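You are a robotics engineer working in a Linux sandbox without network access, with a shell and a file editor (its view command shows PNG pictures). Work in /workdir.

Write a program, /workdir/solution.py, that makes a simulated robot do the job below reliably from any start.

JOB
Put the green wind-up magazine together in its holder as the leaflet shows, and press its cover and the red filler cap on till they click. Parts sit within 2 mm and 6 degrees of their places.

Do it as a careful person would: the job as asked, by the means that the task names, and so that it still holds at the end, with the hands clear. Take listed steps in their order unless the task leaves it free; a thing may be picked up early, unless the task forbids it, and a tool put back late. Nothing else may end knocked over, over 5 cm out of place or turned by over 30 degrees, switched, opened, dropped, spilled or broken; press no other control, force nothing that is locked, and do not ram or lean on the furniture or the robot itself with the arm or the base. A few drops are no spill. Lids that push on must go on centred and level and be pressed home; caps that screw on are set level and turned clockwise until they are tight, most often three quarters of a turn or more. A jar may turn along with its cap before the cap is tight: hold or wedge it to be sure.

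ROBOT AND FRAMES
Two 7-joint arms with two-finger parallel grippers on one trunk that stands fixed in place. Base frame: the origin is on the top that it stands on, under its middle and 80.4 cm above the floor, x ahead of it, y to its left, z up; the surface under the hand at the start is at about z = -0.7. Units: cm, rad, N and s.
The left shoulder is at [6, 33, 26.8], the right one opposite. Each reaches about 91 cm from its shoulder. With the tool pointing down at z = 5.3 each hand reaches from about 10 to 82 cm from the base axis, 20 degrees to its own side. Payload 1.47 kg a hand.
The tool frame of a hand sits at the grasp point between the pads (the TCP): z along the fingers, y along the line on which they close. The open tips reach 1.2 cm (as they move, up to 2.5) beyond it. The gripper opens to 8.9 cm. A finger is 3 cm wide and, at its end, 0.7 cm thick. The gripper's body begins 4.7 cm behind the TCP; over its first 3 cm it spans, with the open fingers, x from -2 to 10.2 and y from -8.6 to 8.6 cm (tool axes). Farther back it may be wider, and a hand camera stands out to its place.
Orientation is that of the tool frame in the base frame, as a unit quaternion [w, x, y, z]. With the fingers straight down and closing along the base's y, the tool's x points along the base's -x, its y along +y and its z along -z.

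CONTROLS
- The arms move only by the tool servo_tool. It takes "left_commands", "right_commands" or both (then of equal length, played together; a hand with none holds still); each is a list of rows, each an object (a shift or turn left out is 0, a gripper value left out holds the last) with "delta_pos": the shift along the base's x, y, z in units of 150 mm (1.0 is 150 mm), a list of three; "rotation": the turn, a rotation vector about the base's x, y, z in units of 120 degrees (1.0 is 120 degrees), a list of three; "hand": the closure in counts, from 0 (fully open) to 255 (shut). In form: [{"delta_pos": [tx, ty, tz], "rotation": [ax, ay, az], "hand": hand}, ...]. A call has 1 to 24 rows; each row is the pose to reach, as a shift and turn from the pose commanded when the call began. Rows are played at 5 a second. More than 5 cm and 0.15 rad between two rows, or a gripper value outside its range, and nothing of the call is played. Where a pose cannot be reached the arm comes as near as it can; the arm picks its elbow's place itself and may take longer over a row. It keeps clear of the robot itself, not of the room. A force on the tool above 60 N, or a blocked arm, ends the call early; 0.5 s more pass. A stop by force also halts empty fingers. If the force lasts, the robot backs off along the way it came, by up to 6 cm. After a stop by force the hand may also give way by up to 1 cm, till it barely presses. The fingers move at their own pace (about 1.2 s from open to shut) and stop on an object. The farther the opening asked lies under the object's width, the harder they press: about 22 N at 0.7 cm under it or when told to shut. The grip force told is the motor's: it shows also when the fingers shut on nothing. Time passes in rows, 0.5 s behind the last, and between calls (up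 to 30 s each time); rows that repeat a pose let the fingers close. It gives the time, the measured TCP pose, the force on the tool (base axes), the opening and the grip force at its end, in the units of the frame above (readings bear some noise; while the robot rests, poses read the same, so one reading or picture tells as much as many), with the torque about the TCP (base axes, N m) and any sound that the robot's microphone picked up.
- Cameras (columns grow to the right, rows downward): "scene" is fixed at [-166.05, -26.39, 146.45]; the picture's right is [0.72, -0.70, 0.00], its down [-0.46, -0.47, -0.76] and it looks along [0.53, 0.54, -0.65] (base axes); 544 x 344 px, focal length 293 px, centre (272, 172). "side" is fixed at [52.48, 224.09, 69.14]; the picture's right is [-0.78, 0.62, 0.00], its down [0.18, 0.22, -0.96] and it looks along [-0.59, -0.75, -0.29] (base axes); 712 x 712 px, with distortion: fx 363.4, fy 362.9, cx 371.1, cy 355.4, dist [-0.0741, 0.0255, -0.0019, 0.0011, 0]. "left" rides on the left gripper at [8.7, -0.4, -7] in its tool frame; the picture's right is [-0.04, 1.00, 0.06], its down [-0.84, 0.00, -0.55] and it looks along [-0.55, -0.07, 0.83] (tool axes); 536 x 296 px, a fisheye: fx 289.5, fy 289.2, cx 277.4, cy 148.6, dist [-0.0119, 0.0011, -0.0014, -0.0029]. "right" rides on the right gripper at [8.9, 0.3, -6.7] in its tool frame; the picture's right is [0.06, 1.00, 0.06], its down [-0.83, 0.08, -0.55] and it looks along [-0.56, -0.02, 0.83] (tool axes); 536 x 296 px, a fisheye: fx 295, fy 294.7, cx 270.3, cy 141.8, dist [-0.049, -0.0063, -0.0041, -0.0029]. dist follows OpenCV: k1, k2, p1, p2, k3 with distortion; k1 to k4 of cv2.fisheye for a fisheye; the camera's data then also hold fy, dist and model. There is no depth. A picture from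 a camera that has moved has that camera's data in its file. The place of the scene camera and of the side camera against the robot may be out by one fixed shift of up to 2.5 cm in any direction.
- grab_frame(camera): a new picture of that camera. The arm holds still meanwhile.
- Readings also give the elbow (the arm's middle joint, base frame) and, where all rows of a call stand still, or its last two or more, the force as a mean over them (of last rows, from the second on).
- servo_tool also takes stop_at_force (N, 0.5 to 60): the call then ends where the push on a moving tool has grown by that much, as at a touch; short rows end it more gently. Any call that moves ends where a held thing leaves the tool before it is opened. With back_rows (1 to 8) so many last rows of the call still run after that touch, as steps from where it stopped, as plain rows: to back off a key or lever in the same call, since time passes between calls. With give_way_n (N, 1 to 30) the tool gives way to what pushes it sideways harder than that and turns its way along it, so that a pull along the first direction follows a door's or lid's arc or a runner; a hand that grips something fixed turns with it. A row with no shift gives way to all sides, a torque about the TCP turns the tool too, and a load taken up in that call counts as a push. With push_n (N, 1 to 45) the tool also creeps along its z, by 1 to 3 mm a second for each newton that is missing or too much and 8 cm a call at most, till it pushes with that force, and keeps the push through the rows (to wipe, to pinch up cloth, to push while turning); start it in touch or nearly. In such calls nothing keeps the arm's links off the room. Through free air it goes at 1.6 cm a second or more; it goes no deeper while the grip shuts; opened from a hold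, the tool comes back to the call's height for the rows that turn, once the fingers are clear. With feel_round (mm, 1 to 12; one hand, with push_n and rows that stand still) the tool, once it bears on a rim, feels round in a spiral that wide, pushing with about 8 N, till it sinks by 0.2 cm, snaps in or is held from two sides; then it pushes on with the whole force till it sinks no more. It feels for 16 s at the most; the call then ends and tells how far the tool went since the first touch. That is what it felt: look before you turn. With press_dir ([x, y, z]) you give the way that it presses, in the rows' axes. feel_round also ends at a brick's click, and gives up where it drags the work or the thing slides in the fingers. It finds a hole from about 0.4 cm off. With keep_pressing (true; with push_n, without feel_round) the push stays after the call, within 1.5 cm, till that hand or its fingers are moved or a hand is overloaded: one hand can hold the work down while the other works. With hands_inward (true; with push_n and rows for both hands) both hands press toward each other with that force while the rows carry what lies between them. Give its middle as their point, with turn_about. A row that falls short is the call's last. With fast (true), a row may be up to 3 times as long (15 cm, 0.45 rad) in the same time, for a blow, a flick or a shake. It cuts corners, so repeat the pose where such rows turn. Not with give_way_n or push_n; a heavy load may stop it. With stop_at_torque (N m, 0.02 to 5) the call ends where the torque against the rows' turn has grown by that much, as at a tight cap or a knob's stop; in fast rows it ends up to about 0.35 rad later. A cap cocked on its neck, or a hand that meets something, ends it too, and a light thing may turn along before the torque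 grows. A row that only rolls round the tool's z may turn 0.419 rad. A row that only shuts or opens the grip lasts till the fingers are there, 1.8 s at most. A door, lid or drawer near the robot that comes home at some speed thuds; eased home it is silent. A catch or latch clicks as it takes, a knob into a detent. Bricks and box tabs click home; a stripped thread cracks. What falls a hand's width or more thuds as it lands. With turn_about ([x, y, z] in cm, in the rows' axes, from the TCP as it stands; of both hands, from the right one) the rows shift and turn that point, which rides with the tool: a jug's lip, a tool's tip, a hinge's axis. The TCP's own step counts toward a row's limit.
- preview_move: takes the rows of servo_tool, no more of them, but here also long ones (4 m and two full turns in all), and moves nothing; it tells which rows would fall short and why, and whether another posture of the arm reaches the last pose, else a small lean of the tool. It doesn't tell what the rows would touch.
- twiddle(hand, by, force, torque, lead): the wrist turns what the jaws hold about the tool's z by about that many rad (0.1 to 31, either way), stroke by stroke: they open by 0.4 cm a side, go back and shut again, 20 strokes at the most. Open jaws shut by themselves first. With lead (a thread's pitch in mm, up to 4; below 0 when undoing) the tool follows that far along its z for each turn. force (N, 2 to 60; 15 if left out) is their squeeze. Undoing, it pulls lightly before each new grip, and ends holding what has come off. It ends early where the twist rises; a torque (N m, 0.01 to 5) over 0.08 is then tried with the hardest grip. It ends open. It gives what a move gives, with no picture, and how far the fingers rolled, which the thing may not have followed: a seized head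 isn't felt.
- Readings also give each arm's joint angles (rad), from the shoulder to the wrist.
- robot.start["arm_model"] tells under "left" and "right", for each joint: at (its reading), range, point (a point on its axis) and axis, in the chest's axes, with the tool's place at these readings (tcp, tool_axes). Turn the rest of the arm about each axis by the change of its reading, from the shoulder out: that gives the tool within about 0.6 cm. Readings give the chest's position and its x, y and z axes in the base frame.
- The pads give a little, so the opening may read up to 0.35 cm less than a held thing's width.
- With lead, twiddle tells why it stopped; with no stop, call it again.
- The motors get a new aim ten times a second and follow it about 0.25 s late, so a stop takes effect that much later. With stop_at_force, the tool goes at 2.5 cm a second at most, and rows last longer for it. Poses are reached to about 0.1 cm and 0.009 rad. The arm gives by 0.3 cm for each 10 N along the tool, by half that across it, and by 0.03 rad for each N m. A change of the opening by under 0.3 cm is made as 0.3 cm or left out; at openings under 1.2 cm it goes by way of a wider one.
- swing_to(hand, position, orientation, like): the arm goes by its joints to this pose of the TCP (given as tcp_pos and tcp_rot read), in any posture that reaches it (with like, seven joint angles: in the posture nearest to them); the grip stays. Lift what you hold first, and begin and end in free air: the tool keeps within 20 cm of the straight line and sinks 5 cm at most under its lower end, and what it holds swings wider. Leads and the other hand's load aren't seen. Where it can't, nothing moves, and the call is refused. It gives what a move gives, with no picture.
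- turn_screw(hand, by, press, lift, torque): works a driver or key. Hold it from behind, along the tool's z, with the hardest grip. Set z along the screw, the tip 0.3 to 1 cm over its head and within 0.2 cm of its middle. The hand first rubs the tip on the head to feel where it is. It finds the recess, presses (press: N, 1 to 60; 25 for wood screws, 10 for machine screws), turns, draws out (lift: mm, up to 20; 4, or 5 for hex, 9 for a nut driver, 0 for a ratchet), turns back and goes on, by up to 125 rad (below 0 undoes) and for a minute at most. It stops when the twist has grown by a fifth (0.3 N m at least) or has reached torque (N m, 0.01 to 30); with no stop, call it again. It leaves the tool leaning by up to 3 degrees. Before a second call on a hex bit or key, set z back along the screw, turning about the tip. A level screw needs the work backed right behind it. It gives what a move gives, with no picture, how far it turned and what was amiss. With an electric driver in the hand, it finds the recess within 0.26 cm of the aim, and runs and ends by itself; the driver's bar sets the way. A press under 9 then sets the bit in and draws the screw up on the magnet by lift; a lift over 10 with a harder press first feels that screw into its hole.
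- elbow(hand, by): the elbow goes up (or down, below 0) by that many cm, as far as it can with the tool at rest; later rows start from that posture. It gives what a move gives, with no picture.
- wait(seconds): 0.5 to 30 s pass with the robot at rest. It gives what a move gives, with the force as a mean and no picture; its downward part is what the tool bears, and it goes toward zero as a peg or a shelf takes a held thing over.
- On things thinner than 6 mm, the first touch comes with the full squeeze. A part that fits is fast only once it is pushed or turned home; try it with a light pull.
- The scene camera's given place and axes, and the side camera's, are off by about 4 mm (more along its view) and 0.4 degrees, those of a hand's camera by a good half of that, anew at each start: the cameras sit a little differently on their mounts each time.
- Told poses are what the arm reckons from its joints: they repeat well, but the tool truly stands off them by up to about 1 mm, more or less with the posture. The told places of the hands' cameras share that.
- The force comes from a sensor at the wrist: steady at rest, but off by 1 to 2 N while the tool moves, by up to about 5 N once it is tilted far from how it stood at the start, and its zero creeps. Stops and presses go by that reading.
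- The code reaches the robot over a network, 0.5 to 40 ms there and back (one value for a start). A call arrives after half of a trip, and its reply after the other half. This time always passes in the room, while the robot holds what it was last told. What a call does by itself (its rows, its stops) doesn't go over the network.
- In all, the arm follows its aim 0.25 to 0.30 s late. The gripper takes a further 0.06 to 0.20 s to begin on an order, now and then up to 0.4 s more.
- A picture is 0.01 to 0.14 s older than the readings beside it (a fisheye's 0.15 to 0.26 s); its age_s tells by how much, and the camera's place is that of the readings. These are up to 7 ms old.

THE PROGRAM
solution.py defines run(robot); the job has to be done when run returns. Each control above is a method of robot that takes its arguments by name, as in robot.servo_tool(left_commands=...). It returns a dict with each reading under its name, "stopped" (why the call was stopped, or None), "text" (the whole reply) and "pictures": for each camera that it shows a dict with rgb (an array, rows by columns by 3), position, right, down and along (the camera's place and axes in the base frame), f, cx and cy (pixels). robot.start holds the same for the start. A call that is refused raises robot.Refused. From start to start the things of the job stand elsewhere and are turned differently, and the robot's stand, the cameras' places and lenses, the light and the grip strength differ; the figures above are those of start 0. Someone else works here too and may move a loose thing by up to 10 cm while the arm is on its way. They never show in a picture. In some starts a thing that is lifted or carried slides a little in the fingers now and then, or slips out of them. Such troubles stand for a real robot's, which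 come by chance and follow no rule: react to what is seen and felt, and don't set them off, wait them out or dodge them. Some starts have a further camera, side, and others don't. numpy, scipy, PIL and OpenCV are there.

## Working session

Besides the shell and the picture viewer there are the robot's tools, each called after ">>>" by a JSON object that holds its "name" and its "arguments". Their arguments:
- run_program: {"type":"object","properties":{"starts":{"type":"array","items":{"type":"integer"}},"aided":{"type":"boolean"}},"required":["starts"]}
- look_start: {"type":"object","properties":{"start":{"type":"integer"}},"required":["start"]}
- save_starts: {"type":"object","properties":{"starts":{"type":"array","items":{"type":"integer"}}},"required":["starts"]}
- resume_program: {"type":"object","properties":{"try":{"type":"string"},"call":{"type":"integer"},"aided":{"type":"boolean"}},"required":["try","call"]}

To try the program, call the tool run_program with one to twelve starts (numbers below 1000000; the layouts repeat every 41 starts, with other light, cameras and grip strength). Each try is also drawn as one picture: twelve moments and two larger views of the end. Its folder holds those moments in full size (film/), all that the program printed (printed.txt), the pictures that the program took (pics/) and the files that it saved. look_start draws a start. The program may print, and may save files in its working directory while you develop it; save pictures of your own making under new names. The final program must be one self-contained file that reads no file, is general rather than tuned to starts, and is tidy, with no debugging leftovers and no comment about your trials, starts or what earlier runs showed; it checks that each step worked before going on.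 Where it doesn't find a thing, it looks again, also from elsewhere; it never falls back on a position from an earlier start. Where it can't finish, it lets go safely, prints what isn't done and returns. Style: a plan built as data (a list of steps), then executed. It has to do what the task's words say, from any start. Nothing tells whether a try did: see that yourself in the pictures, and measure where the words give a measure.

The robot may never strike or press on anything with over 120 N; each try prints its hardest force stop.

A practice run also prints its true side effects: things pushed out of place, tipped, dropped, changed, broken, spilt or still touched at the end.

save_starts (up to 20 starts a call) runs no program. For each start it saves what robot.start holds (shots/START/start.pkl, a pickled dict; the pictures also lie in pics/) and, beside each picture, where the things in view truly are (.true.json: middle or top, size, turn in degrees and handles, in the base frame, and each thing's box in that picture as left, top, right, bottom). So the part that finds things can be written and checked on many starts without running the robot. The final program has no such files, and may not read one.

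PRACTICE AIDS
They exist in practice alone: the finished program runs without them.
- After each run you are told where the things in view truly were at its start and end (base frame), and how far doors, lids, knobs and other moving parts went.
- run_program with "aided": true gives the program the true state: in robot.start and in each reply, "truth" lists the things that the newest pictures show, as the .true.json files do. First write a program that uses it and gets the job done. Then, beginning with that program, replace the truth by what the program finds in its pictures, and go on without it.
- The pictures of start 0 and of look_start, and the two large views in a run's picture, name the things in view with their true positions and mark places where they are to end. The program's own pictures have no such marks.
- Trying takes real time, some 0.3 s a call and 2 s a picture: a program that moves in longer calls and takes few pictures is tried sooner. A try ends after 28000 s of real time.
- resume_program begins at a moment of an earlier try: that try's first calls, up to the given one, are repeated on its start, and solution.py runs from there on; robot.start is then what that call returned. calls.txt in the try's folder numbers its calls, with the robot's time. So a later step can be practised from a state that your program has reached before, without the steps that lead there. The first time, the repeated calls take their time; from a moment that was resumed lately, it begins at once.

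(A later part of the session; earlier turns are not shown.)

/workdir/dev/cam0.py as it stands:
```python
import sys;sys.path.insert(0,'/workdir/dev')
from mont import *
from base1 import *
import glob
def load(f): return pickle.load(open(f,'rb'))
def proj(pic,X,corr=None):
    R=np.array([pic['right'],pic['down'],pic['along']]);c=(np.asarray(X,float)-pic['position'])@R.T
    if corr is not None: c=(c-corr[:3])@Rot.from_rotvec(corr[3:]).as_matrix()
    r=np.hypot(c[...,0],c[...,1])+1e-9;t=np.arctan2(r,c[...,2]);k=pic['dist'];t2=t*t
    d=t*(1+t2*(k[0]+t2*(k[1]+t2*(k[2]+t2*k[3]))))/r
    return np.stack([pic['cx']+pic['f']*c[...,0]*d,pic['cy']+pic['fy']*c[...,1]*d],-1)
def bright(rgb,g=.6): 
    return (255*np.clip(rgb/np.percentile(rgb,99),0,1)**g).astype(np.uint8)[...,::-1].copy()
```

```bash
cd /workdir && cat src/d_fit.py src/h_bench.py
```

```text
# ---------------------------------------------------------------- measuring

def sample(image, pixels, interpolation=cv2.INTER_LINEAR):
    count = pixels.size // 2
    grid = np.resize(pixels.astype(np.float32), (count // 256 + 1, 256, 2))
    found = cv2.remap(image, grid, None, interpolation, borderMode=cv2.BORDER_REPLICATE)
    return found.reshape(-1, *image.shape[2:])[:count].reshape(pixels.shape[:-1] + image.shape[2:])


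def edge_field(image, valid=...):
    """The direction across the edge at each pixel, as a doubled angle; about 1 long where the edge is clear."""
    slopes = cv2.Scharr(image, -1, 1, 0) + 1j * cv2.Scharr(image, -1, 0, 1)
    energy = (np.abs(slopes) ** 2).sum(2)
    field = (slopes ** 2).sum(2) / (energy + 8 * np.median(energy[valid]) + 0.1)
    return np.dstack([field.real, field.imag]).astype(np.float32)


def across_field(along):
    """What `edge_field` reads on edges that run in these directions."""
    x, y = unit(along).T
    return np.c_[y * y - x * x, -2 * x * y]


class View:
    """A picture of a hand camera, with the pose of the hand that took it."""

    def __init__(self, picture, tool, opening, mount_error):
        self.picture, self.tool, self.opening, self.mount_error = picture, tool, opening, mount_error
        self.camera = Pose(np.array(picture["position"], float),
                           np.array([picture["right"], picture["down"], picture["along"]], float).T)
        colours = np.asarray(picture["rgb"], np.float32)
        self.image = cv2.GaussianBlur(colours / colours.mean(), (0, 0), 0.6)
        self.field = edge_field(self.image)
        self.open = np.pad(np.ones(np.subtract(colours.shape[:2], 10), np.uint8), 5)  # the pixels that count

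    @property
    def eye(self):
        return self.camera.world(self.mount_error[:3])

    def project(self, points):
        lens = self.picture
        ray = (points - self.eye) @ (self.camera.axes @ turn(self.mount_error[3:]))
        off_axis = np.hypot(ray[..., 0], ray[..., 1]) + 1e-9
        angle = np.minimum(np.arctan2(off_axis, ray[..., 2]), 1.3)
        spread = angle * np.polyval([*lens["dist"][3::-1], 1], angle ** 2) / off_axis
        return ray[..., :2] * spread[..., None] * (lens["f"], lens["fy"]) + (lens["cx"], lens["cy"])

    def blot_out(self, spheres):
        for *centre, radius in spheres:
            away = centre - self.eye
            ring = COMPASS @ np.linalg.svd(away[None])[2][1:]
            rays = unit(away) * np.sqrt(max(away @ away - radius ** 2, 1)) + radius * ring
            if (unit(rays) @ self.camera.axes[:, 2]).max() > 0.5:
                cv2.fillPoly(self.open, [self.project(self.eye + rays).astype(np.int32)], 0)

    def sees(self, points):
        """Which points are in the picture and not behind the fingers."""
        seen = sample(self.open, self.project(points), cv2.INTER_NEAREST) > 0
        seen &= unit(points - self.eye) @ self.camera.axes[:, 2] > 0.55
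        points, eye = self.tool.local(points), self.tool.local(self.eye)
        half, end = self.opening / 2, tip_reach(self.opening)
        for side in (-1, 1):
            seen &= ~Box((-1.5, 1.5), (side * half, side * (half + 1.1)), (end - 5, end)).hides(points, eye, 0.2)
        return seen & ~Box((-1.5, 1.5), (-9, 9), (-15, end - 4.5)).hides(points, eye, 0.2)

    def visible_edges(self, thing, around):
        edges = thing.edges(self.eye)
        points = thing.world(edges[:, 0])
        seen = self.sees(points) & ~thing.hides(points, self.eye)
        for other in around:
            if other is not thing:
                seen &= ~other.hides(points, self.eye, -0.015 if other.shape in (HOLDER, SHELL) else 0.1)
        return edges[seen]

    def match(self, thing, edges, reach, tinted):
        """Searches across each edge; gives the pixels found, the directions searched and weights."""
        pixels, ahead, outside = self.project(thing.world(edges[:, :1] + edges * [[0], [0.01], [0.01]])).swapaxes(0, 1)
        along = unit(ahead - pixels)
        across = along[:, ::-1] * (1, -1)
        across *= np.where(((outside - pixels) * across).sum(1) < 0, -1, 1)[:, None]
        steps = np.arange(-reach - 1.5, reach + 1.6, 0.5)
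        lines = pixels[:, None] + steps[:, None] * across[:, None]
        colours = np.mean([sample(self.image, lines + side * along[:, None], cv2.INTER_CUBIC)
                           for side in (-1.2, 0, 1.2)], axis=0)
        if tinted:
            tint = ndimage.gaussian_filter1d(np.log(colours.clip(0) + 0.03) @ thing.shape.tint, 1.5, axis=1)
            slope = (tint[:, :-2] - tint[:, 2:]).clip(0)
        else:
            level = np.linalg.norm(colours.mean(1), axis=1, keepdims=True) + 0.1
            slope = np.linalg.norm(colours[:, 2:] - colours[:, :-2], axis=2) / level
        steps, triples = steps[2:-2], np.array([slope[:, :-2], slope[:, 1:-1], slope[:, 2:]])
        peaks = triples[1] * (triples.argmax(0) == 1) * np.exp(-(steps / reach) ** 2)
        best = peaks.argmax(1)
        before, peak, after = triples[:, np.arange(len(best)), best]
        offset = steps[best] + (0.25 * (after - before) / (2 * peak - before - after + 1e-9)).clip(-0.25, 0.25)
        return pixels + offset[:, None] * across, across, peaks.any(1) * peak ** 2 / (peak ** 2 + 0.05 ** 2)


def fit(views, things, unknowns, reaches, around=(), tinted=False):
    """Adjusts the unknowns (array, index, doubt) till the things' edges lie on those in the pictures.

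    `reaches` are the search widths of the rounds in pixels. Gives the share of the edges that agree.
    """
    def values():
        return np.array([array[index] for array, index, _ in unknowns])

    def misses():
        return np.concatenate([((view.project(thing.world(points)) - pixels) * across).sum(1)
                               for view, thing, points, pixels, across, _ in matches])

    first, trust = values(), np.array([doubt for _, _, doubt in unknowns]) ** -2.0
    for reach in reaches:
        matches = []
        for view, thing in product(views, things):
            edges = view.visible_edges(thing, {*things, *around})
            edges = edges[edges[:, 2].any(1)] if tinted else edges
            if len(edges):
                matches.append((view, thing, edges[:, 0], *view.match(thing, edges, reach, tinted)))
        if not matches:
            return 0.0
        strength, miss, slopes = np.concatenate([match[-1] for match in matches]), misses(), []
        for array, index, _ in unknowns:
            array[index] += 1e-5
            slopes.append((misses() - miss) / 1e-5)
            array[index] -= 1e-5
        slopes, step = np.array(slopes), np.zeros(len(unknowns))
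        for _ in range(8):
            weighted = slopes * strength / (1 + ((miss + step @ slopes) / (0.3 * reach)) ** 2) ** 2
            step = -np.linalg.solve(weighted @ slopes.T + np.diag(trust), weighted @ miss + (values() - first) * trust)
        for (array, index, _), change in zip(unknowns, step):
            array[index] += change
    return float(np.mean(strength * (np.abs(miss + step @ slopes) < 0.7)))


def support(views, thing, around):
    """How well the pictures' edges run along the thing's: up to 1, and about 0 where it is not."""
    votes = [np.zeros(5)]
    for view in views:
        edges = view.visible_edges(thing, around)
        if len(edges):
            pixels, ahead = (view.project(thing.world(edges[:, 0] + step * edges[:, 1])) for step in (0, 0.01))
            votes.append((sample(view.field, pixels) * across_field(ahead - pixels)).sum(1))
    return float(np.concatenate(votes).mean())


def measure(views, part, around, reaches=(12, 8, 5, 3, 2, 1.5)):
    """Refines the place of a part that lies level at about the height it is given."""
    unknowns = part.free(1, X, Y) + part.free(0.03, Z) + part.free(0.2, YAW) * (part.shape.turns < ROUND)
    if part.shape.tint and len(reaches) > 3:
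        fit(views, [part], unknowns, reaches[:-2], around, tinted=True)
        reaches = reaches[-3:]
    fit(views, [part], unknowns, reaches, around)


def refine(views, part, around):
    """Measures a part from several first guesses, since its upper and lower edges may be taken for each other."""
    along = np.cross(views[-1].tool.axes[:, 1], UP)
    trials = [part.moved_to(part.pose.shifted(shift * along)) for shift in (0, -0.2, 0.2, -0.4, 0.4)]
    for trial in trials:
        measure(views, trial, around, (3, 2, 1.5))
    part.state[:] = max(trials, key=lambda trial: support(views, trial, around)).state
# ---------------------------------------------------------------- moving about and looking

NO_LOAD = np.zeros((0, 3))
SURVEY_HEIGHT = 46
ALL_ROUND = np.radians([0, 180, 25, -25, 155, -155, 55, -55, 125, -125, 90, -90])
# Corners of the zone round the holder that the arms may use: along the bench, and toward the wall behind it.
WORK_ZONE = np.array([(side * x, y, 0) for side in (-1, 1) for x, y in ((64, -58), (66, 0), (55, 26), (20, 33))])
# The plainest last, when the places of the others are taken.
PARTS = (COVER, TUBE, CAP, IDLER, WHEEL, FEED, DRUM, BALLAST)
# The hand leans over the magazine only where the arm is cramped: pitches, and the most room that each counts for.
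LEANS = {0: np.inf, 0.12: 1.2, -0.12: 1.2, 0.22: 1.05, -0.22: 1.05, 0.35: 0.9, -0.35: 0.9}


def tips_on(point, axes):
    """The tool's pose with the shut fingers on the point; if they lean, with their lower corner."""
    corner = np.clip(-10 * axes[2, 0], -1.2, 1.2)
    return Pose(point + 0.25 * abs(axes[2, 0]) * UP - axes @ (corner, 0, tip_reach(0)), axes)


class Bench:
    """The two arms, of which one works while the other is parked, and what they know of the bench."""

    def __init__(self, robot):
        readings = dict(robot.start)
        self.arms = [Arm(robot, side, readings) for side in ("right", "left")]
        self.space = Space(self.arms)
        self.working = None
        self.holder = self.shell = self.relief = None
        self.holder_for = {}  # the holder's state as each calibrated arm measures it
        self.too_far = None   # an arm that cannot look at the holder from enough sides to work in it
        self.overviews = []   # not yet taken into the relief
        self.refuted = []     # sightings that a close look did not bear out
        self.surveys = self.setbacks = 0
        self.loose, self.fitted = {}, {}

    @property
    def things(self):
        return [self.holder, self.shell, *self.loose.values(), *self.fitted.values()]

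    @property
    def level(self):
        """The height of the bench top, on which the robot stands too."""
        return self.holder.world(-PLATE * UP)[2] if self.holder else -0.5

    def others(self, shape):
        return [thing for thing in self.things if thing.shape is not shape]

    def travel(self, arm, goal, load=NO_LOAD, least=-1.0):
        """Takes the hand to the goal; False if there is no way with that much room."""
        if self.working not in (None, arm):
            idle = self.working
            if not self.travel(idle, idle.chain(idle.parking)[2]):
                return False
            self.working = None
        room, stops = self.space.route(arm, goal, load)
        if room >= least:
            self.working = arm
            if all(arm.swing(pose, joints) for pose, joints in stops):
                return True
        arm.barred.append(goal)
        return False

    def park(self, arm, work):
        """Moves the arm high up, away from the place of work and as far to its own side as it may go."""
        side, places = np.sign(arm.shoulder[1]), []
        for radius, outward, twist in product((26, 33, 40), np.linspace(-0.6, 1.5, 8), (-2, 0, 2)):
            pose = arm.from_polar(radius, side * outward, 56, twist, 0)
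            if self.space.room_at(arm, [pose], FULL_OPENING) >= AMPLE:
                merit = np.hypot(*(pose.position - work)[:2]) + 10 * outward - abs(twist - arm.polar(arm.aim)[3])
                places.append((merit, pose))
        for _, pose in sorted(places, key=lambda place: -place[0])[:12]:
            if self.travel(arm, pose, least=0):
                break
        arm.parking, self.working = arm.joints, None

    def choose(self, offers, arms=()):
        """Of `offers(arm)`, each (room, choice), the first with ample room or else the roomiest, with its arm.

        The working arm is preferred.
        """
        best = -np.inf, None, None
        for arm in sorted(arms or self.arms, key=lambda arm: arm is not self.working):
            handicap = 0.2 * abs(best[0]) if best[1] else 0.0
            for room, choice in offers(arm):
                if min(room, AMPLE) > best[0] + handicap:
                    best, handicap = (room, arm, choice), 0.01
                if best[0] >= AMPLE:
                    return best
        return best

    def view(self, target, distances, slants, headings):
        """A picture of the target from the first of these places that leaves room, or None."""
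        def offers(arm):
            for distance, heading in product(distances, headings):
                pose = arm.looking_at(target, distance, heading, slant)
                if self.space.sight_gap(arm, pose, target) > 1.5:
                    yield self.space.room_at(arm, [pose], FULL_OPENING, NO_LOAD), pose

        for slant in slants:
            for _ in range(3):
                room, arm, pose = self.choose(offers)
                if room < 1:
                    break
                if self.travel(arm, pose):
                    arm.set_opening(FULL_OPENING)
                    return arm.look()
        return None

    def overview(self, spot, heading, distances=(SURVEY_HEIGHT,)):
        """Adds a picture from above the spot, if possible with the hand at that heading; None if out of reach."""
        view = self.view(np.r_[spot[:2], self.level], distances, (0, 0.25, 0.5), heading + ALL_ROUND)
        if view is None:
            return None
        self.overviews.append(Overview(view, np.vstack([MAST, *[arm.silhouette(arm.joints) for arm in self.arms]])))
        return self.overviews[-1]

    def find_holder(self):
        """Searches the bench ahead, and trusts a sighting once a picture from right above bears it out."""
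        ahead = np.array([24.0, 6.0, 0.0])
        for arm in self.arms:
            arm.rise(TALLEST + 8, 3.0)
            arm.parking = arm.joints
        self.park(self.arms[1], ahead)
        for offset in ((0, 0, 0), (0, 24, 0), (0, -18, 0), (12, 8, 0), (-8, 0, 0), (4, 42, 0)):
            spot = ahead + offset
            for _ in range(3):
                overview = self.overview(spot, np.pi)
                holder = overview and overview.spot_holder(self.level)
                if not holder:
                    break
                if np.linalg.norm(holder.position - spot) < 9 and support([overview.view], holder, [in_holder(holder)]) > 0.3:
                    self.holder, self.shell = holder, in_holder(holder)
                    return
                spot = holder.position
        raise Trouble("the holder with the green shell was not found")

    def make_room(self):
        zone = WORK_ZONE * np.sign(self.holder.pose.axes[0, 1])
        self.space.allow(np.c_[self.holder.pose.world(zone), np.zeros(len(zone))])
        for arm in sorted(self.arms, key=lambda arm: arm is not self.working):
            self.park(arm, self.holder.position)

    def unseen_spots(self):
        """Spots round the holder that none of the overviews shows, those amid the largest patch first."""
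        grid = ground_grid((0, 0), 36, 2, 0).reshape(-1, 3)
        spots = self.holder.pose.at_height(self.level + 1).world(grid[(np.hypot(*grid.T[:2]) < 35) & (abs(grid[:, 1]) < 21)])
        spots = spots[~np.any([overview.shows(spots) for overview in self.overviews], axis=0)]
        spots = [spot for spot in spots if gap_between(beads(spot, spot, 0, 1), self.space.posts) > 2]
        return sorted(spots, key=lambda spot: -np.sum(np.linalg.norm(spots - spot, axis=1) < 7))

    def survey(self):
        """Finds the loose parts and what else stands round the holder. Each survey looks from other places."""
        aside = COMPASS[19 * self.surveys % len(COMPASS)] * 7 * bool(self.surveys)
        heading = self.holder.state[YAW] + np.pi / 2 + self.surveys
        for spot in ((0, -12), (26, -8), (24, 13), (0, 13), (-26, 13), (-28, -8)):
            self.overview(self.holder.pose.world(np.r_[spot + aside, 0]), heading)
        if not self.overviews:
            raise Trouble("no hand can look at the bench")
        for _ in range(4):
            any(self.overview(spot, heading, (SURVEY_HEIGHT, 36)) for spot in self.unseen_spots()[2::5])
        if not self.surveys:
            calibrate([overview.view for overview in self.overviews], self.holder,
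                      self.holder.free(1, X, Y, Z) + self.holder.free(0.05, YAW, SCALE))
            self.relief = Relief(self.holder, self.space.feet)
        # Every third survey starts afresh, in case one part has been taken for another.
        self.loose = {shape: part for shape, part in self.loose.items() if part.merit > CLEAR and self.surveys % 3}
        for shape in PARTS:
            if shape not in self.fitted and shape not in self.loose:
                self.recognise(shape, self.holder.position, 45, FAINT)
        self.carve()
        self.surveys += 1

    def recognise(self, shape, centre, radius, needed):
        """Notes where the part lies on the bench, if the overviews show it with the needed merit; gives the merit."""
        def doubt(place):
            if np.linalg.norm(place - centre) > radius:
                return 1.0
            towering = self.surveys > 0 and self.space.height_at(place) > 15
            # The corners of the arms' foot plates look like the weight.
            on_plate = shape is BALLAST and np.all(abs(place[:2] - self.space.feet[1:]) < (8.5, 7), axis=1).any()
            refuted = [wrong.shape is shape and np.linalg.norm(wrong.position - place) < 1.5 for wrong in self.refuted]
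            return 0.25 * sum([towering, on_plate, *refuted])

        merit, part = find_part(self.overviews, Thing(shape, self.level * UP, 0.0, self.holder.size), self.others(shape), doubt)
        self.loose.pop(shape, None)
        if merit > needed:
            self.loose[shape], part.merit = part, merit
        return merit

    def carve(self):
        kit = [self.holder, *[part for part in self.loose.values() if part.merit > FAIR]]
        while self.overviews:
            self.relief.carve(self.overviews.pop(), self.level, kit)
        self.space.set_relief(self.relief.heights(), self.level)

    def perched(self, pose):
        return pose.position[2] > self.level + 0.6 or pose.axes[2, 2] < 0.995

    def locate(self, shape):
        """Finds the part afresh near its last known place; a lost one by a new survey, or else on the holder."""
        needed = FAIR
        if shape not in self.loose:
            self.survey()
            needed = FAINT
        last, merit = self.loose.get(shape, Thing(shape, self.holder.position, self.holder.state[YAW], self.holder.size)), 0.0
        heading = self.holder.state[YAW] + np.pi / 2 + self.setbacks * np.pi
        for quarter, distances in ((0, (30, 38, SURVEY_HEIGHT)), (np.pi / 2, (38, SURVEY_HEIGHT))):
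            if merit < CLEAR:
                self.overview(last.position, heading + quarter, distances)
                merit = self.recognise(shape, last.position, 15, needed)
        views = [overview.view for overview in self.overviews]
        if merit < CLEAR and self.holder.covers(last.position, 4):
            self.find_perched(last, views, max(0.22, merit))
        self.carve()
        if shape not in self.loose:
            if needed == FAINT:
                self.refuted.clear()
            raise Trouble(f"the {shape.name} was not found")
        if shape.turns == 1 and not self.perched(self.loose[shape].pose):
            self.orient(self.loose[shape], views[-1])
        return self.loose[shape]

    def find_perched(self, last, views, needed):
        """Looks from three sides for a part that lies somewhere on the holder or the magazine."""
        target = np.r_[last.position[:2], self.holder.state[Z] + 1.5]
        sides = [self.view(target, (20, 27), (0.5, 0.25), self.holder.state[YAW] + side + ALL_ROUND[[0, 2, 3, 6, 7]])
                 for side in (1.2, 3.3, 5.1)]
        guesses = [last]
        for overview, height in product(self.overviews, (0, RIM, PIN_TOP)):
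            spots = overview.spot_part(Thing(last.shape, self.holder.world(height * UP), 0.0, last.size))
            guesses += [part for _, _, part in spots if self.holder.covers(part.position, 2)][:3]
        if last.shape.turns == 1:
            guesses += [guess.moved_to(guess.pose.turned(np.pi)) for guess in guesses]
        merit, part = best_lie([*filter(None, sides), *views], guesses, self.others(last.shape))
        if merit > needed:
            self.loose[last.shape] = part

    def orient(self, part, view):
        """Tells the part's two ends apart, with the help of a picture from its side."""
        side = self.view(part.position + UP, (19, 26, 34), (0.55, 0.3), part.state[YAW] + np.pi / 2 + ALL_ROUND)
        self.loose[part.shape] = right_way_round([view, side] if side else [view], part, self.others(part.shape))

    def free_places(self, part, angles=ALL_ROUND):
        """The part at places on the bench near the holder where it has 2.5 cm to spare all round, the nearest first."""
        spots = [self.holder.pose.world(np.array([x, y, 0.0])) for x, y in product(range(-21, 22, 7), (-14, -10, 0, 10, 14))]
        others = np.vstack([self.space.posts, *[other.spheres() for other in self.others(part.shape)]])
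        for spot in sorted(spots, key=lambda spot: np.linalg.norm(spot - part.position)):
            if any(other.covers(spot) for other in self.others(part.shape)):
                continue
            for angle in angles:
                there = part.moved_to(Pose(spot, self.holder.pose.axes).at_height(self.level).turned(angle))
                if gap_between(there.spheres(), others) > 2.5 and self.space.above_relief(there.spheres() + (0, 0, 3, 0)) > 3:
                    yield there

    def hover(self, arm, points):
        """Takes the finger tips to 3 cm over the first of the points at which there is room; gives that point."""
        def offers(arm):
            headings = sorted(self.holder.state[YAW] + ALL_ROUND, key=lambda heading: -np.sum(tool_axes(heading) * arm.aim.axes))
            for (pitch, worth), point, heading in product(LEANS.items(), points, headings):
                poses = [tips_on(point + height * UP, tool_axes(heading, pitch)) for height in (3, 0)]
                yield min(worth, self.space.room_at(arm, poses, arm.opening)), (point, poses[0])

        for _ in range(3):
            _, _, choice = self.choose(offers, [arm])
            if choice and self.travel(arm, choice[1]):
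                return choice[0]
        raise Trouble(f"the {arm.side} hand found no way to the holder")

    def touch(self, arm, point, tolerance):
        """Lowers the shut fingers onto the point; gives how much higher than that they met something."""
        goal = tips_on(point, arm.aim.axes)
        arm.slide(goal.shifted(2.2 * UP))
        arm.set_opening(0)
        return arm.lower(goal, tolerance, tolerance)

    def feel(self, arm, points):
        """How much higher one of the points is felt than it was seen."""
        point = self.hover(arm, points)
        higher = self.touch(arm, point, 0.8)
        arm.rise(point[2] + 7)
        if abs(higher) > 0.7:
            raise Trouble("the work was not felt at the height at which it was seen")
        return higher

    def calibration_views(self, arm):
        """Pictures of the holder from far and from near, in directions that differ as much as there is room for."""
        def roomy(distance, slants):
            poses = [arm.looking_at(self.holder.position, distance, heading, slant)
                     for heading, slant in product(np.radians(np.arange(0, 360, 20)), slants)]
            return [pose for pose in poses if self.space.room_at(arm, [pose], FULL_OPENING, NO_LOAD) >= 2]

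        near = roomy(19, (-0.05, 0.55))
        if len(near) < 8:
            near += roomy(27, (0.55, 0.8))
        chosen = near[:1]
        while len(chosen) < min(6, len(near)):
            chosen.append(max(near, key=lambda pose: min(
                np.linalg.norm((pose.axes - other.axes) * [[1], [1], [2.5]]) for other in chosen)))
        chosen.sort(key=lambda pose: arm.polar(pose)[3])
        chosen[:0] = sorted(roomy(38, (0, 0.3)), key=lambda pose: arm.polar(pose)[3])[:1]
        arm.set_opening(FULL_OPENING)
        return [arm.look() for pose in chosen if self.travel(arm, pose, least=1.0)]

    def calibrate(self, arm):
        """Measures the holder, and the mounting of the arm's camera: the ground plan by sight and heights by touch."""
        if arm in self.holder_for:
            self.holder.state[:] = self.holder_for[arm]
            return
        views, around, first = self.calibration_views(arm), self.things[2:], not self.holder_for
        holder = self.holder.moved_to(self.holder.pose)
        plan = holder.free(1, X, Y) + holder.free(0.05, YAW) + holder.free(0.05, SCALE) * first
        heights = holder.free(1, Z) + holder.free(0.05, STRETCH) * first
        if len(views) < 3 or calibrate(views, holder, plan + heights, around) < 0.25:
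            self.too_far = arm
            raise Trouble(f"the {arm.side} camera could not be calibrated on the holder")
        if first and support(views, in_holder(holder), around) < support(
                views, in_holder(holder.moved_to(holder.pose.turned(np.pi))), around):
            holder.state[YAW] += np.pi
        self.holder.state[:] = holder.state
        higher = self.feel(arm, [there.position for there in self.free_places(Thing(FINGER_TIPS, holder.position), [0])])
        if first:
            pins = holder.world(np.c_[PINS, np.full(len(PINS), PIN_TOP)])
            holder.state[STRETCH] += (self.feel(arm, pins[[1, 0]]) - higher) / (PIN_TOP + PLATE)
        holder.state[Z] = self.level + higher + PLATE * holder.state[STRETCH]
        calibrate(views, holder, plan, around)
        self.holder.state[:] = self.holder_for[arm] = holder.state
```

```bash
cd /workdir && cat dev/d.py dev/h_log.py dev/rep.py dev/show.py dev/sec
```

```text
import sys,os;sys.path.insert(0,'/workdir/dev')
from cam0 import load,bright,mont,glob,q2R,pickle,time
import sol
from sol import *
def view(f,me=None):
    d=load(f);h=d['hand'];r=d['read']
    v=View(d['pic'],Pose(np.array(r[h+'_tcp_pos'],float),q2R(r[h+'_tcp_rot'])),r[h+'_opening'],np.zeros(6) if me is None else me[h]);v.T=d['T'];v.hand=h;v.f=f;v.read=r;return v
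def views(run,tag,me=None): return [view(f,me) for f in sorted(glob.glob(f'{run}/*_{tag}.pkl'))]
def draw(v,things,sc=2,around=()):
    im=cv2.resize(bright(v.picture['rgb']),None,fx=sc,fy=sc,interpolation=cv2.INTER_CUBIC)
    for t in things:
        for u in v.project(t.world(v.visible_edges(t,[*things,*around])[:,0])): cv2.circle(im,tuple(int(round(x*16)) for x in (u+.5)*sc-.5),12,(255,0,255),-1,cv2.LINE_AA,4)
    return im
def crop(im,u,w,h):
    im=cv2.copyMakeBorder(im,h,h,w,w,0);x,y=np.clip(np.array(u,int),0,np.array(im.shape[1::-1])-[2*w,2*h])+[w,h];return im[y-h//2:y+h//2,x-w//2:x+w//2]
SH=dict((s.name,s) for s in(DRUM,WHEEL,IDLER,FEED,TUBE,BALLAST,COVER,CAP))
def true_size(T): return (T['green magazine cover']['size'][0]/16.94,(T['green magazine cover']['size'][2]+T['green magazine shell']['size'][2]+T['winding wheel']['size'][2]+T['red filler cap']['size'][2])/(1.585+2.04+1.875+1.56))
def true_thing(T,shape):
    t=T[shape.name if shape.name in T else 'green magazine shell'];return Thing(shape,t['centre'][:2]+[t['foot_top_z'][0]],np.radians(t['yaw']),true_size(T))
np.set_printoptions(precision=2,suppress=True,linewidth=200)
class _R: pass
def arms_of(run):
    r=_R();r.start=load('/workdir/shots/%d/start.pkl'%(int(run.split('start')[-1])%41));return [Arm(r,h,dict(r.start)) for h in('right','left')]
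def over(v,arms): return Overview(v,np.vstack([MAST]+[a.silhouette(np.array(v.read[a.side+'_joint angles'])) for a in arms]))
def prep(run):
    me={h:np.zeros(6) for h in('left','right')}
    V=views(run,'first',me)+views(run,'over',me)
    if len(V)<5: return None
    A=arms_of(run);O=[over(v,A) for v in V]
    for o in O:
        h=o.spot_holder(-.5)
        if h and support([o.view],h,[in_holder(h)])>.3: break
    calibrate(V,h,h.free(1,X,Y,Z)+h.free(.05,YAW,SCALE));return O,h,V[-1].T
def lv(f):
    """view from a full run, with the program's beliefs"""
    d=load(f);v=view(f,d['me']);S=dict(SH,holder=HOLDER,shell=SHELL);v.things={}
    for n,st in d['things'].items(): t=Thing(S[n],st[:3]);t.state=st.copy();v.things[n]=t
    if 'shell' in v.things: v.things['shell'].state=v.things['holder'].state
    v.held=None
    if d['grip']: n,p,a=d['grip'];v.held=v.things[n]=v.things[n].moved_to(v.tool.carry(Pose(p,a).inverse()))
    return v
def pic(run,n): return lv(glob.glob(f'/workdir/runs/{run}/{n:03d}_*.pkl')[0])
def job_at(run,n):
    P=[pic(run,k) for k in range(1,n+1)];v=P[-1];r=_R();r.start=load('/workdir/shots/%d/start.pkl'%(int(run.split('start')[-1])%41));j=Job(r)
    j.arms[0].readings.update(v.read);me=load(v.f)['me']
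    for a in j.arms:
        a.aim=a.pose;a.mount_error[:]=me[a.side];a.parking=np.array(([p for p in P if p.hand!=a.side] or [p for p in(pic(run,k) for k in range(n,min(n+15,len(glob.glob(f'/workdir/runs/{run}/*.pkl'))))) if p.hand!=a.side] or P)[-1].read[a.side+'_joint angles'])
        if a.side==v.hand: j.working=a
    j.holder,j.shell=v.things['holder'],v.things['shell'];j.loose={t.shape:t for k,t in v.things.items() if k in SH}
    zone=WORK_ZONE*np.sign(j.holder.pose.axes[0,1]);j.space.allow(np.c_[j.holder.pose.world(zone),np.zeros(len(zone))])
    for p in P: p.mount_error=me[p.hand]
    j.O=[over(p,j.arms) for p in P if p.eye[2]>24 and 'cal' not in p.f];j.overviews=j.O[:];j.relief=Relief(j.holder,j.space.feet);j.surveys=1;j.carve([t for t in j.loose.values() if t.shape.name in v.T and np.hypot(*(t.position-v.T[t.shape.name]['centre'])[:2])<2]);return j
def relief_im(j,T):
    im=cv2.resize(cv2.applyColorMap((j.space.heights*8).astype(np.uint8),cv2.COLORMAP_TURBO)[::-1,::-1],None,fx=4,fy=4,interpolation=0)
    P=lambda x,y:(int((119.5-y)*4),int((99.5-x)*4))
    for n,t in T.items():
        if 'centre' not in t: continue
        Q=turn(np.radians(t['yaw'])*UP)[:2,:2];cv2.polylines(im,[np.array([P(*(t['centre'][:2]+Q@(np.array(k)*t['size'][:2])/2)) for k in((1,1),(1,-1),(-1,-1),(-1,1))])],True,(255,255,255))
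    return crop(im,P(*j.holder.state[:2]),536,340)
def scatter(x,y,c,s,lab=''):
    im=np.full((330,420,3),255,np.uint8);x,y=np.array(x),np.array(y);P=lambda a,b:(int(30+380*(a-x.min())/np.ptp(x)),int(305-295*(b-y.min())/np.ptp(y)))
    for v,ax in((x,0),(y,1)):
        st=[k for k in(.05,.1,.2,.5,1,2,5,10,20) if np.ptp(v)/k<13][0]
        for t in np.arange(np.ceil(v.min()/st)*st,v.max(),st):
            a,b=(P(t,y.min()),P(t,y.max())) if ax==0 else (P(x.min(),t),P(x.max(),t));cv2.line(im,a,b,(220,)*3);cv2.putText(im,'%g'%round(t,2),(a[0]-8,a[1]+14) if ax==0 else (2,a[1]),0,.33,(0,0,0))
    K=dict(g=(0,170,0),c=(255,200,0),k=(0,0,0),r=(0,0,255),m=(255,0,255))
    for a,b,k,r in zip(x,y,c,np.broadcast_to(s,len(x))): cv2.circle(im,P(a,b),int(r),K[k],-1,cv2.LINE_AA)
    cv2.putText(im,lab,(120,328),0,.38,(0,0,0));return im
import pickle,time,traceback,sys
np.set_printoptions(precision=3,suppress=True,linewidth=200)
TRUTH={};TAG=['first'];COUNT=[0];LOG=open('log.txt','w');J=[None];SPY=[None]
def log(*a): print(*a,file=LOG,flush=True)
def note_truth(o):
    for x in o.get('truth') or []: TRUTH[x['name']]=x
class Spy:
    def __init__(s,r): s.r=r;s.start=r.start;s.Refused=r.Refused;note_truth(r.start);s.n=0;s.last=r.start;SPY[0]=s
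    def __getattr__(s,name):
        def call(**k):
            try: o=getattr(s.r,name)(**k)
            except s.r.Refused as e: log('REFUSED',name,e);pickle.dump((k,{a:v for a,v in s.last.items() if a.startswith(('left_','right_'))}),open('refused.p','ab'));raise
            s.n+=1;note_truth(o)
            if 'left_tcp_pos' in o: s.last=o
            ex={a:v for a,v in o.items() if a not in('text','pictures','truth','t') and v is not None and not a.startswith(('left_','right_','chest','head')) and 'joints allow' not in a}
            h=k.get('hand') or k.get('camera') or('left' if 'left_commands' in k else 'right')
            if name=='grab_frame':
                COUNT[0]+=1;L=s.last;log(f'  #{s.n} pic {COUNT[0]:03d}_{TAG[0]}');j=J[0]
                pickle.dump(dict(pic=o['pictures'][h],hand=h,T=dict(TRUTH),read={a:v for a,v in L.items() if a.startswith(('left_','right_','chest'))},me={a.side:a.mount_error.copy() for a in j.arms},
                  things={t.shape.name:t.state.copy() for t in j.things if t},grip=j.carrying and (j.carrying.part.shape.name,j.carrying.grip.position,j.carrying.grip.axes)),open(f'{COUNT[0]:03d}_{TAG[0]}.pkl','wb'))
                m=j.carrying
                if m and m.part.shape.name in TRUTH: log(' inhand',terr(m.part.moved_to(m.arm.pose.carry(m.grip.inverse())),m.arm.pose.axes))
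            elif name=='preview_move': log(f'  #{s.n} preview',ex)
            elif name!='wait' or ex: log(f'  #{s.n} t{o["t"]} {name[:5]} {h[0]}',o[h+'_tcp_pos'],'F',o[h+'_contact_force'],'w',o[h+'_opening'],o[h+'_grip_force'],{a:v for a,v in k.items() if a not in('hand','position','orientation','like','seconds') and 'commands' not in a} or '',ex or '')
            return o
        return call
def terr(p,axes=np.eye(3)):
    t=TRUTH.get('green magazine shell' if p.shape is HOLDER else p.shape.name)
    if not t: return ''
    e=(np.r_[t['centre'][:2],t['foot_top_z'][0]]-p.position)@axes
    return 'true-%.2f,%.2f,%.2f'.replace('-',' ')%tuple(e)+(' yaw %.0f'%np.degrees(wrap((np.radians(t['yaw'])-p.state[YAW])*(p.shape.turns%23))/(p.shape.turns%23)) if p.shape.turns<ROUND or p.shape is HOLDER else '')+(' TILT %s'%t['tilt'] if t['tilt'] else '')
def wrapm(c,n,after,before=None):
    f=getattr(c,n) if c else globals()[n]
    def g(*a,**k):
        t=time.process_time();b=before and before(*a);r=f(*a,**k);m=after(r,b,*a)
        if m is not None: log(n,m,'(%.1fs)'%(time.process_time()-t))
        return r
    setattr(c,n,g) if c else globals().__setitem__(n,g)
wrapm(Space,'route',lambda r,b,s,arm,goal,load:'%s %s room %.1f n%d'%(arm.side,goal.position.round(),r[0],len(r[1])) if r[0]<2 else None)
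wrapm(None,'find_part',lambda r,b,O,like,*a:f"{like.shape.name} [{r[0]:.2f}] {terr(r[1]) if r[1] else 'NONE'}")
wrapm(None,'support',lambda r,b,V,t,a:'%s %s %.2f %s'%(sys._getframe(2).f_code.co_name,t.shape.name,r,terr(t)) if sys._getframe(2).f_code.co_name not in('find_part','<lambda>','<genexpr>') else None)
wrapm(None,'best_lie',lambda r,b,V,G,a:'%d views %d guesses %.2f %s %s'%(len(V),len(G),r[0],r[1].state,terr(r[1])))
wrapm(Job,'allow_for_slide',lambda r,b,s,m,v:'%.2f'%(m.grip.position[2]-b) if m.grip.position[2]!=b else None,lambda s,m,v:m.grip.position[2])
wrapm(None,'measure',lambda r,b,V,p,*a:'seat off %s yaw %.3f'%((J[0].shell.local(p.position)-SEATS[p.shape].at),wrap(p.state[3]-J[0].holder.state[3])) if sys._getframe(2).f_code.co_name=='check_seated' else None)
wrapm(None,'calibrate',lambda r,b,V,h,*a:f'{len(V)} views {r:.2f} {h.state[:6]} {terr(h)} me {V[-1].mount_error}')
wrapm(Job,'best_move',lambda m,b,s,p:'%s %s seat=%s room %.1f pitch %.2f'%(p.shape.name,m.arm.side,m.into_seat,s.room_to_grip(m.arm,m.part,m.part.pose,m.grip),m.grip.axes[2,0]))
wrapm(Job,'measure_grip',lambda r,b,s,m:f'{m.grip.inverse().position-b} w {m.arm.opening-m.width:.2f}',lambda s,m:m.grip.inverse().position)
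wrapm(Job,'sight_holder',lambda r,b,s,*a:f'{(s.holder.state-b)[:4]}',lambda s,*a:s.holder.state.copy())
wrapm(Arm,'lower',lambda r,b,s,g,*t:'%s %.2f xy %s'%(sys._getframe(2).f_code.co_name,r,(s.pose.position-g.position)[:2]))
_carry_out=carry_out
def carry_out(job,step,robot):
    J[0]=job;w=step.what.split();TAG[0]={'find':'first','survey':'over','calibrate':'cal'}.get(w[0]) or (step.arguments[0].name.replace(' gear','').split()[-1] if step.arguments else w[0])
    log('=====',step.what,'#%d'%SPY[0].n);r=_carry_out(job,step,robot)
    if step.arguments and step.arguments[0] in job.fitted: log('RESULT',terr(job.fitted[step.arguments[0]],job.holder.pose.axes))
    return r
_run=run
def run(robot):
    try: _run(Spy(robot))
    except Exception: log(traceback.format_exc());raise
    log('END calls',SPY[0].n,'t',SPY[0].last['t'],'cpu %.0f'%time.process_time(),'MB',__import__('resource').getrusage(0).ru_maxrss//1024)
_print=print
def print(*a,**k):
    _print(*a,**k)
    if not k: log('PRINT',*a)
"""rep.py 016 : compact summary of the logs of a run"""
import sys,glob,re,collections
for f in sorted(glob.glob(f'/workdir/runs/{sys.argv[1]}_*/log.txt'),key=lambda f:int(f.split('start')[1].split('/')[0])%41):
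    L=open(f).read().splitlines();s=int(f.split('start')[1].split('/')[0]);out=[];step=''
    for l in L:
        if l.startswith('====='): step=l.replace(' gear','').split()[-2][:6]
        if l.startswith('PRINT'): out.append(re.sub(r'\b(the|green magazine|orange feed|red filler|spring|winding|weight|gear) ?','',l.split(': ',1)[-1] if 'Trying' in l else l[6:60]))
        if 'left the tool' in l: out.append('SLIP')
        if l.startswith('allow_for'): out.append('slide'+l.split()[1])
        if l.startswith('lower insert') and float(l.split()[2])>.2: out.append('%s+%s'%(step,l.split()[2]))
        if l.startswith('RESULT true'):
            e=[float(x) for x in l.split()[2].split(',')]
            if (e[0]**2+e[1]**2)**.5>.17 or 'TILT' in l: out.append(step+l[11:])
        if 'Traceback' in l: out.append('CRASH '+L[-2])
    c=collections.Counter(out)
    print(f'{s}(L{s%41})',L[-1][4:] if L[-1].startswith('END') else '?','relays',sum('seat=False' in l for l in L),'ref',sum('REFUSED' in l for l in L),'|',' '.join(k+('x%d'%n if n>1 else '') for k,n in c.items()))
"""show.py run n n n ... (negative: without overlay)"""
from d import *
ims=[];L=[]
for a in sys.argv[1:]:
    if 'start' in a: run=a;continue
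    v=pic(run,abs(int(a)));ims.append(draw(v,list(v.things.values()) if int(a)>0 else [],1));L.append(v.f[14:-4])
mont(ims,2 if len(ims)<5 else 3,'/workdir/dev/c.png',L)
#!/bin/bash
# sec RUN from to : compact log section
awk "/$2/{p=1} p{print} p&&/$3/{exit}" /workdir/runs/$1/log.txt | sed -E "s/\{'stopped.*force on the tool.*/FORCE/; s/\{'(left|right) hand (out of reach|would fall)[^(]*\(row [0-9]+: (.{0,45}).*/SHORT \3/; s/\{'stop_at_force': [0-9.]*\}//; s/ \([0-9.]*s\)$//; s/green magazine |orange feed |red filler |spring |winding | weight| gear//g; s/, /,/g; s/ +/ /g; s/ t[0-9]+\.[0-9] / /; s/Trying to [^:]*: //; s/swing_to it found.*//; s/\{'stops so far[^}]*\}?//" | cut -c1-130
```

```bash
cd /workdir; grep -B4 -A1 "support check_seated" runs/019_start87/log.txt | cut -c1-150 | head -30; cat src/c_shapes.py
```

```text
lower touch 0.02 xy [-0.028 -0.026] (0.0s)
  #179 t272.9 servo r [28.36, 12.87, 10.77] F [0.1, 0.3, 0.0] w 8.88 0.0  
  #181 pic 031_drum
sight_holder [ 0.025  0.002  0.    -0.003] (0.1s)
support check_seated spring drum 0.41 true 0.03,0.18,0.01 (0.0s)
PRINT Trying to seat the spring drum: the spring drum does not sit in its place.
--
lower touch 0.03 xy [ 0.04  -0.066] (0.0s)
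  #249 t387.9 servo r [28.47, 12.85, 10.73] F [-0.1, 0.4, -0.1] w 8.84 0.1  
  #251 pic 045_drum
sight_holder [-0.019  0.012 -0.     0.001] (0.1s)
support check_seated spring drum 0.29 true -0.14,0.44,0.01 (0.0s)
RESULT true 0.02,-0.12,0.03
--
lower touch 0.04 xy [-0.002  0.008] (0.0s)
  #281 t440.8 servo r [28.66, 16.63, 10.82] F [-0.3, 0.4, 0.0] w 8.88 0.1  
  #283 pic 051_wheel
sight_holder [-0.044 -0.026  0.001 -0.004] (0.0s)
support check_seated winding wheel 0.29 true -0.06,0.18,-0.01 (0.0s)
RESULT true 0.06,-0.05,0.03
--
lower touch 0.05 xy [0.028 0.027] (0.0s)
  #313 t485.9 servo r [27.02, 10.1, 10.83] F [-0.1, 0.1, -0.1] w 8.84 0.1  
  #315 pic 057_idler
sight_holder [ 0.01  -0.01   0.001 -0.002] (0.1s)
support check_seated idler gear 0.28 true 0.17,0.31,-0.01 (0.0s)
RESULT true 0.06,-0.01,0.03
--
lower touch 0.04 xy [ 0.042 -0.022] (0.0s)
  #345 t534.6 servo r [28.03, 7.9, 10.83] F [-0.3, 0.1, 0.2] w 8.84 0.1  
# ---------------------------------------------------------------- the kit

ROUND = 24


@dataclass(eq=False)
class Shape:
    """Solids at the kit's nominal size; the first is the one that is gripped."""
    name: str
    solids: list
    tint: tuple = None     # weights of the log colours that set it off from its ground
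    spacing: float = 0.15  # of the points on its edges
    colour: tuple = None   # ranges of log red/green, green/blue and brightness, less those of the bench
    turns: int = ROUND     # in how many evenly spaced turns about the vertical it is the same

    @property
    def top(self):
        return self.solids[0].high[2]


def gear(hub, disc):
    return [Cylinder(hub, (0.57, 1.875)), Cylinder(disc, (0, 0.57)), Cylinder(0.295, (1.875, 1.875))]


CORNERS = list(product((-1, 1), (-1, 1)))
PINS = [(-7.119, 0), (-3.483, 0), (-0.761, -1.144), (1.341, 0)]
FILLER_HOLE = (5.19, -0.19)
PLATE = 0.89  # the holder's thickness
FLOOR, BED, RIM, PIN_TOP = 0.25, 0.33, 1.06, 2.08  # heights in the shell; the parts stand at BED

HOLDER = Shape("holder", [
    Box((-10.68, 10.68), (-4.513, 4.513), (-PLATE, 0)),
    *[Box((3.5 * i, 6.45 * i), (2.97 * j, 4.015 * j), (0, 0.55)) for i, j in CORNERS],
    *[Box((8.54 * i, 9.58 * i), (1.58 * j, 2.76 * j), (0, 0.3)) for i, j in CORNERS],
    *[Cylinder(0.336, (0, 0.175), (9.808 * i, 3.733 * j)) for i, j in CORNERS]], (1, -0.3, -0.7), 0.35)
SHELL = Shape("shell", [
    Box((-8.47, 8.47), (-2.89, 2.89), (0, FLOOR)),
    *[Box((-8.47, 8.47), (2.65 * j, 2.89 * j), (0, RIM)) for j in (-1, 1)],
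    *[Box((-8.47, -8.23), (1.35 * j, 2.89 * j), (0, RIM)) for j in (-1, 1)],
    Box((8.23, 8.47), (-2.89, 1.06), (0, RIM)), Box((8.0, 8.14), (-2.4, 0.6), (0, 1.28)),
    Box((-6.8, 2.2), (2.46, 2.6), (0, 1.28)), Box((-6.8, 7.6), (-2.6, -2.46), (0, 1.28)),
    Box((3.42, 7.6), (0.9, 1.1), (0, 0.88)), Box((3.42, 7.6), (2.4, 2.6), (0, 0.88)),
    Box((3.9, 7.1), (0.3, 0.5), (0, 0.88)), Box((3.9, 7.1), (-2.22, -2.03), (0, 0.88)),
    Box((3.33, 3.53), (-1.65, -0.05), (0, 0.88)), Box((7.43, 7.65), (-1.65, -0.05), (0, 0.88)),
    *[Cylinder(0.2, (PIN_TOP, PIN_TOP), pin) for pin in PINS]], (-1.6, 1.6, 0), 0.3)
GREY = (-0.15, 0.15), (-0.25, 0.3)
DRUM = Shape("spring drum", gear(1.648, 1.92), colour=(*GREY, (-0.8, 0.8)))
WHEEL = Shape("winding wheel", gear(0.85, 1.72), colour=(*GREY, (-2.0, -0.5)))
IDLER = Shape("idler gear", gear(0.71, 1.02), (-0.7, 0, 0.7), colour=((-1.3, -0.05), (-1.6, -0.22), (-1.6, 0.4)))
FEED = Shape("feed gear", gear(1.0, 1.33), colour=(*GREY, (-0.6, 0.8)))
TUBE = Shape("orange feed tube", [Box((-2.93, 2.26), (-0.6, 0.6), (0.15, 1.875)),
                                  Box((2.2, 2.92), (-0.555, 0.555), (0.15, 1.36))],
             (0.7, 0, -0.7), colour=((0.2, 1.1), (0.35, 2.5), (-0.9, 0.5)), turns=1)
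BALLAST = Shape("ballast weight", [Box((-1.9, 1.9), (-1.085, 1.085), (0.15, 1.875))],
                colour=(*GREY, (-1.1, 0.8)), turns=2)
COVER = Shape("green magazine cover", [Box((-8.47, 8.47), (-2.88, 2.88), (0, 1.6)), Cylinder(0.824, (1.6, 1.6), FILLER_HOLE)],
              (-0.3, 1.5, -1.2), 0.25, colour=((-0.4, 0.0), (0.15, 1.0), (-1.0, 0.1)), turns=1)
CAP = Shape("red filler cap", [Cylinder(0.905, (0.6, 1.6)), Cylinder(1.134, (0.36, 0.6))],
            (0.7, -0.7, 0), colour=((0.45, 2.5), (-1.2, 0.9), (-1.8, 0.2)))
FINGER_TIPS = Shape("finger tips", [Cylinder(1.0, (0, 1))])

X, Y, Z, YAW, SCALE, STRETCH, ROLL, NOD = range(8)


class Thing:
    """A shape at a place. SCALE is the size of its ground plan and STRETCH that of its height."""

    def __init__(self, shape, position, yaw=0.0, size=(1.0, 1.0)):
        self.shape, self.state = shape, np.r_[position, yaw, size, 0.0, 0.0]
        self.merit = 0.0  # how clearly it was sighted

    @property
    def position(self):
        return self.state[:3].copy()

    @property
    def size(self):
        return self.state[[SCALE, STRETCH]]

    @property
    def pose(self):
        return Pose(self.position, turn(self.state[YAW] * UP) @ turn([self.state[ROLL], self.state[NOD], 0]))

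    def moved_to(self, pose):
        moved = Thing(self.shape, pose.position, turn_between(np.eye(3), pose.axes)[2], self.size)
        moved.state[ROLL:] = turn_between(np.eye(3), moved.pose.axes.T @ pose.axes)[:2]
        return moved

    def world(self, points):
        return self.pose.world(points * self.size[[0, 0, 1]])

    def local(self, points):
        return self.pose.local(points) / self.size[[0, 0, 1]]

    def edges(self, eye, spacing=None):
        eye = self.local(eye)
        return np.concatenate([solid.edges(eye, spacing or self.shape.spacing) for solid in self.shape.solids])

    def hides(self, points, eye, grow=-0.015):
        points, eye = self.local(points), self.local(eye)
        return np.any([solid.hides(points, eye, grow) for solid in self.shape.solids], axis=0)

    def covers(self, point, grow=0.2):
        """Whether the point lies within its ground plan."""
        return self.hides(point[None] - 10 * UP, point + 10 * UP, grow)[0]

    def spheres(self):
        """Its upper edges, as spheres of no radius."""
        points = self.world(self.edges(self.position + 500 * UP, 0.7)[:, 0])
        return np.c_[points, np.zeros(len(points))]

    def free(self, doubt, *indices):
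        """Unknowns for `fit`."""
        return [(self.state, index, doubt) for index in indices]
```

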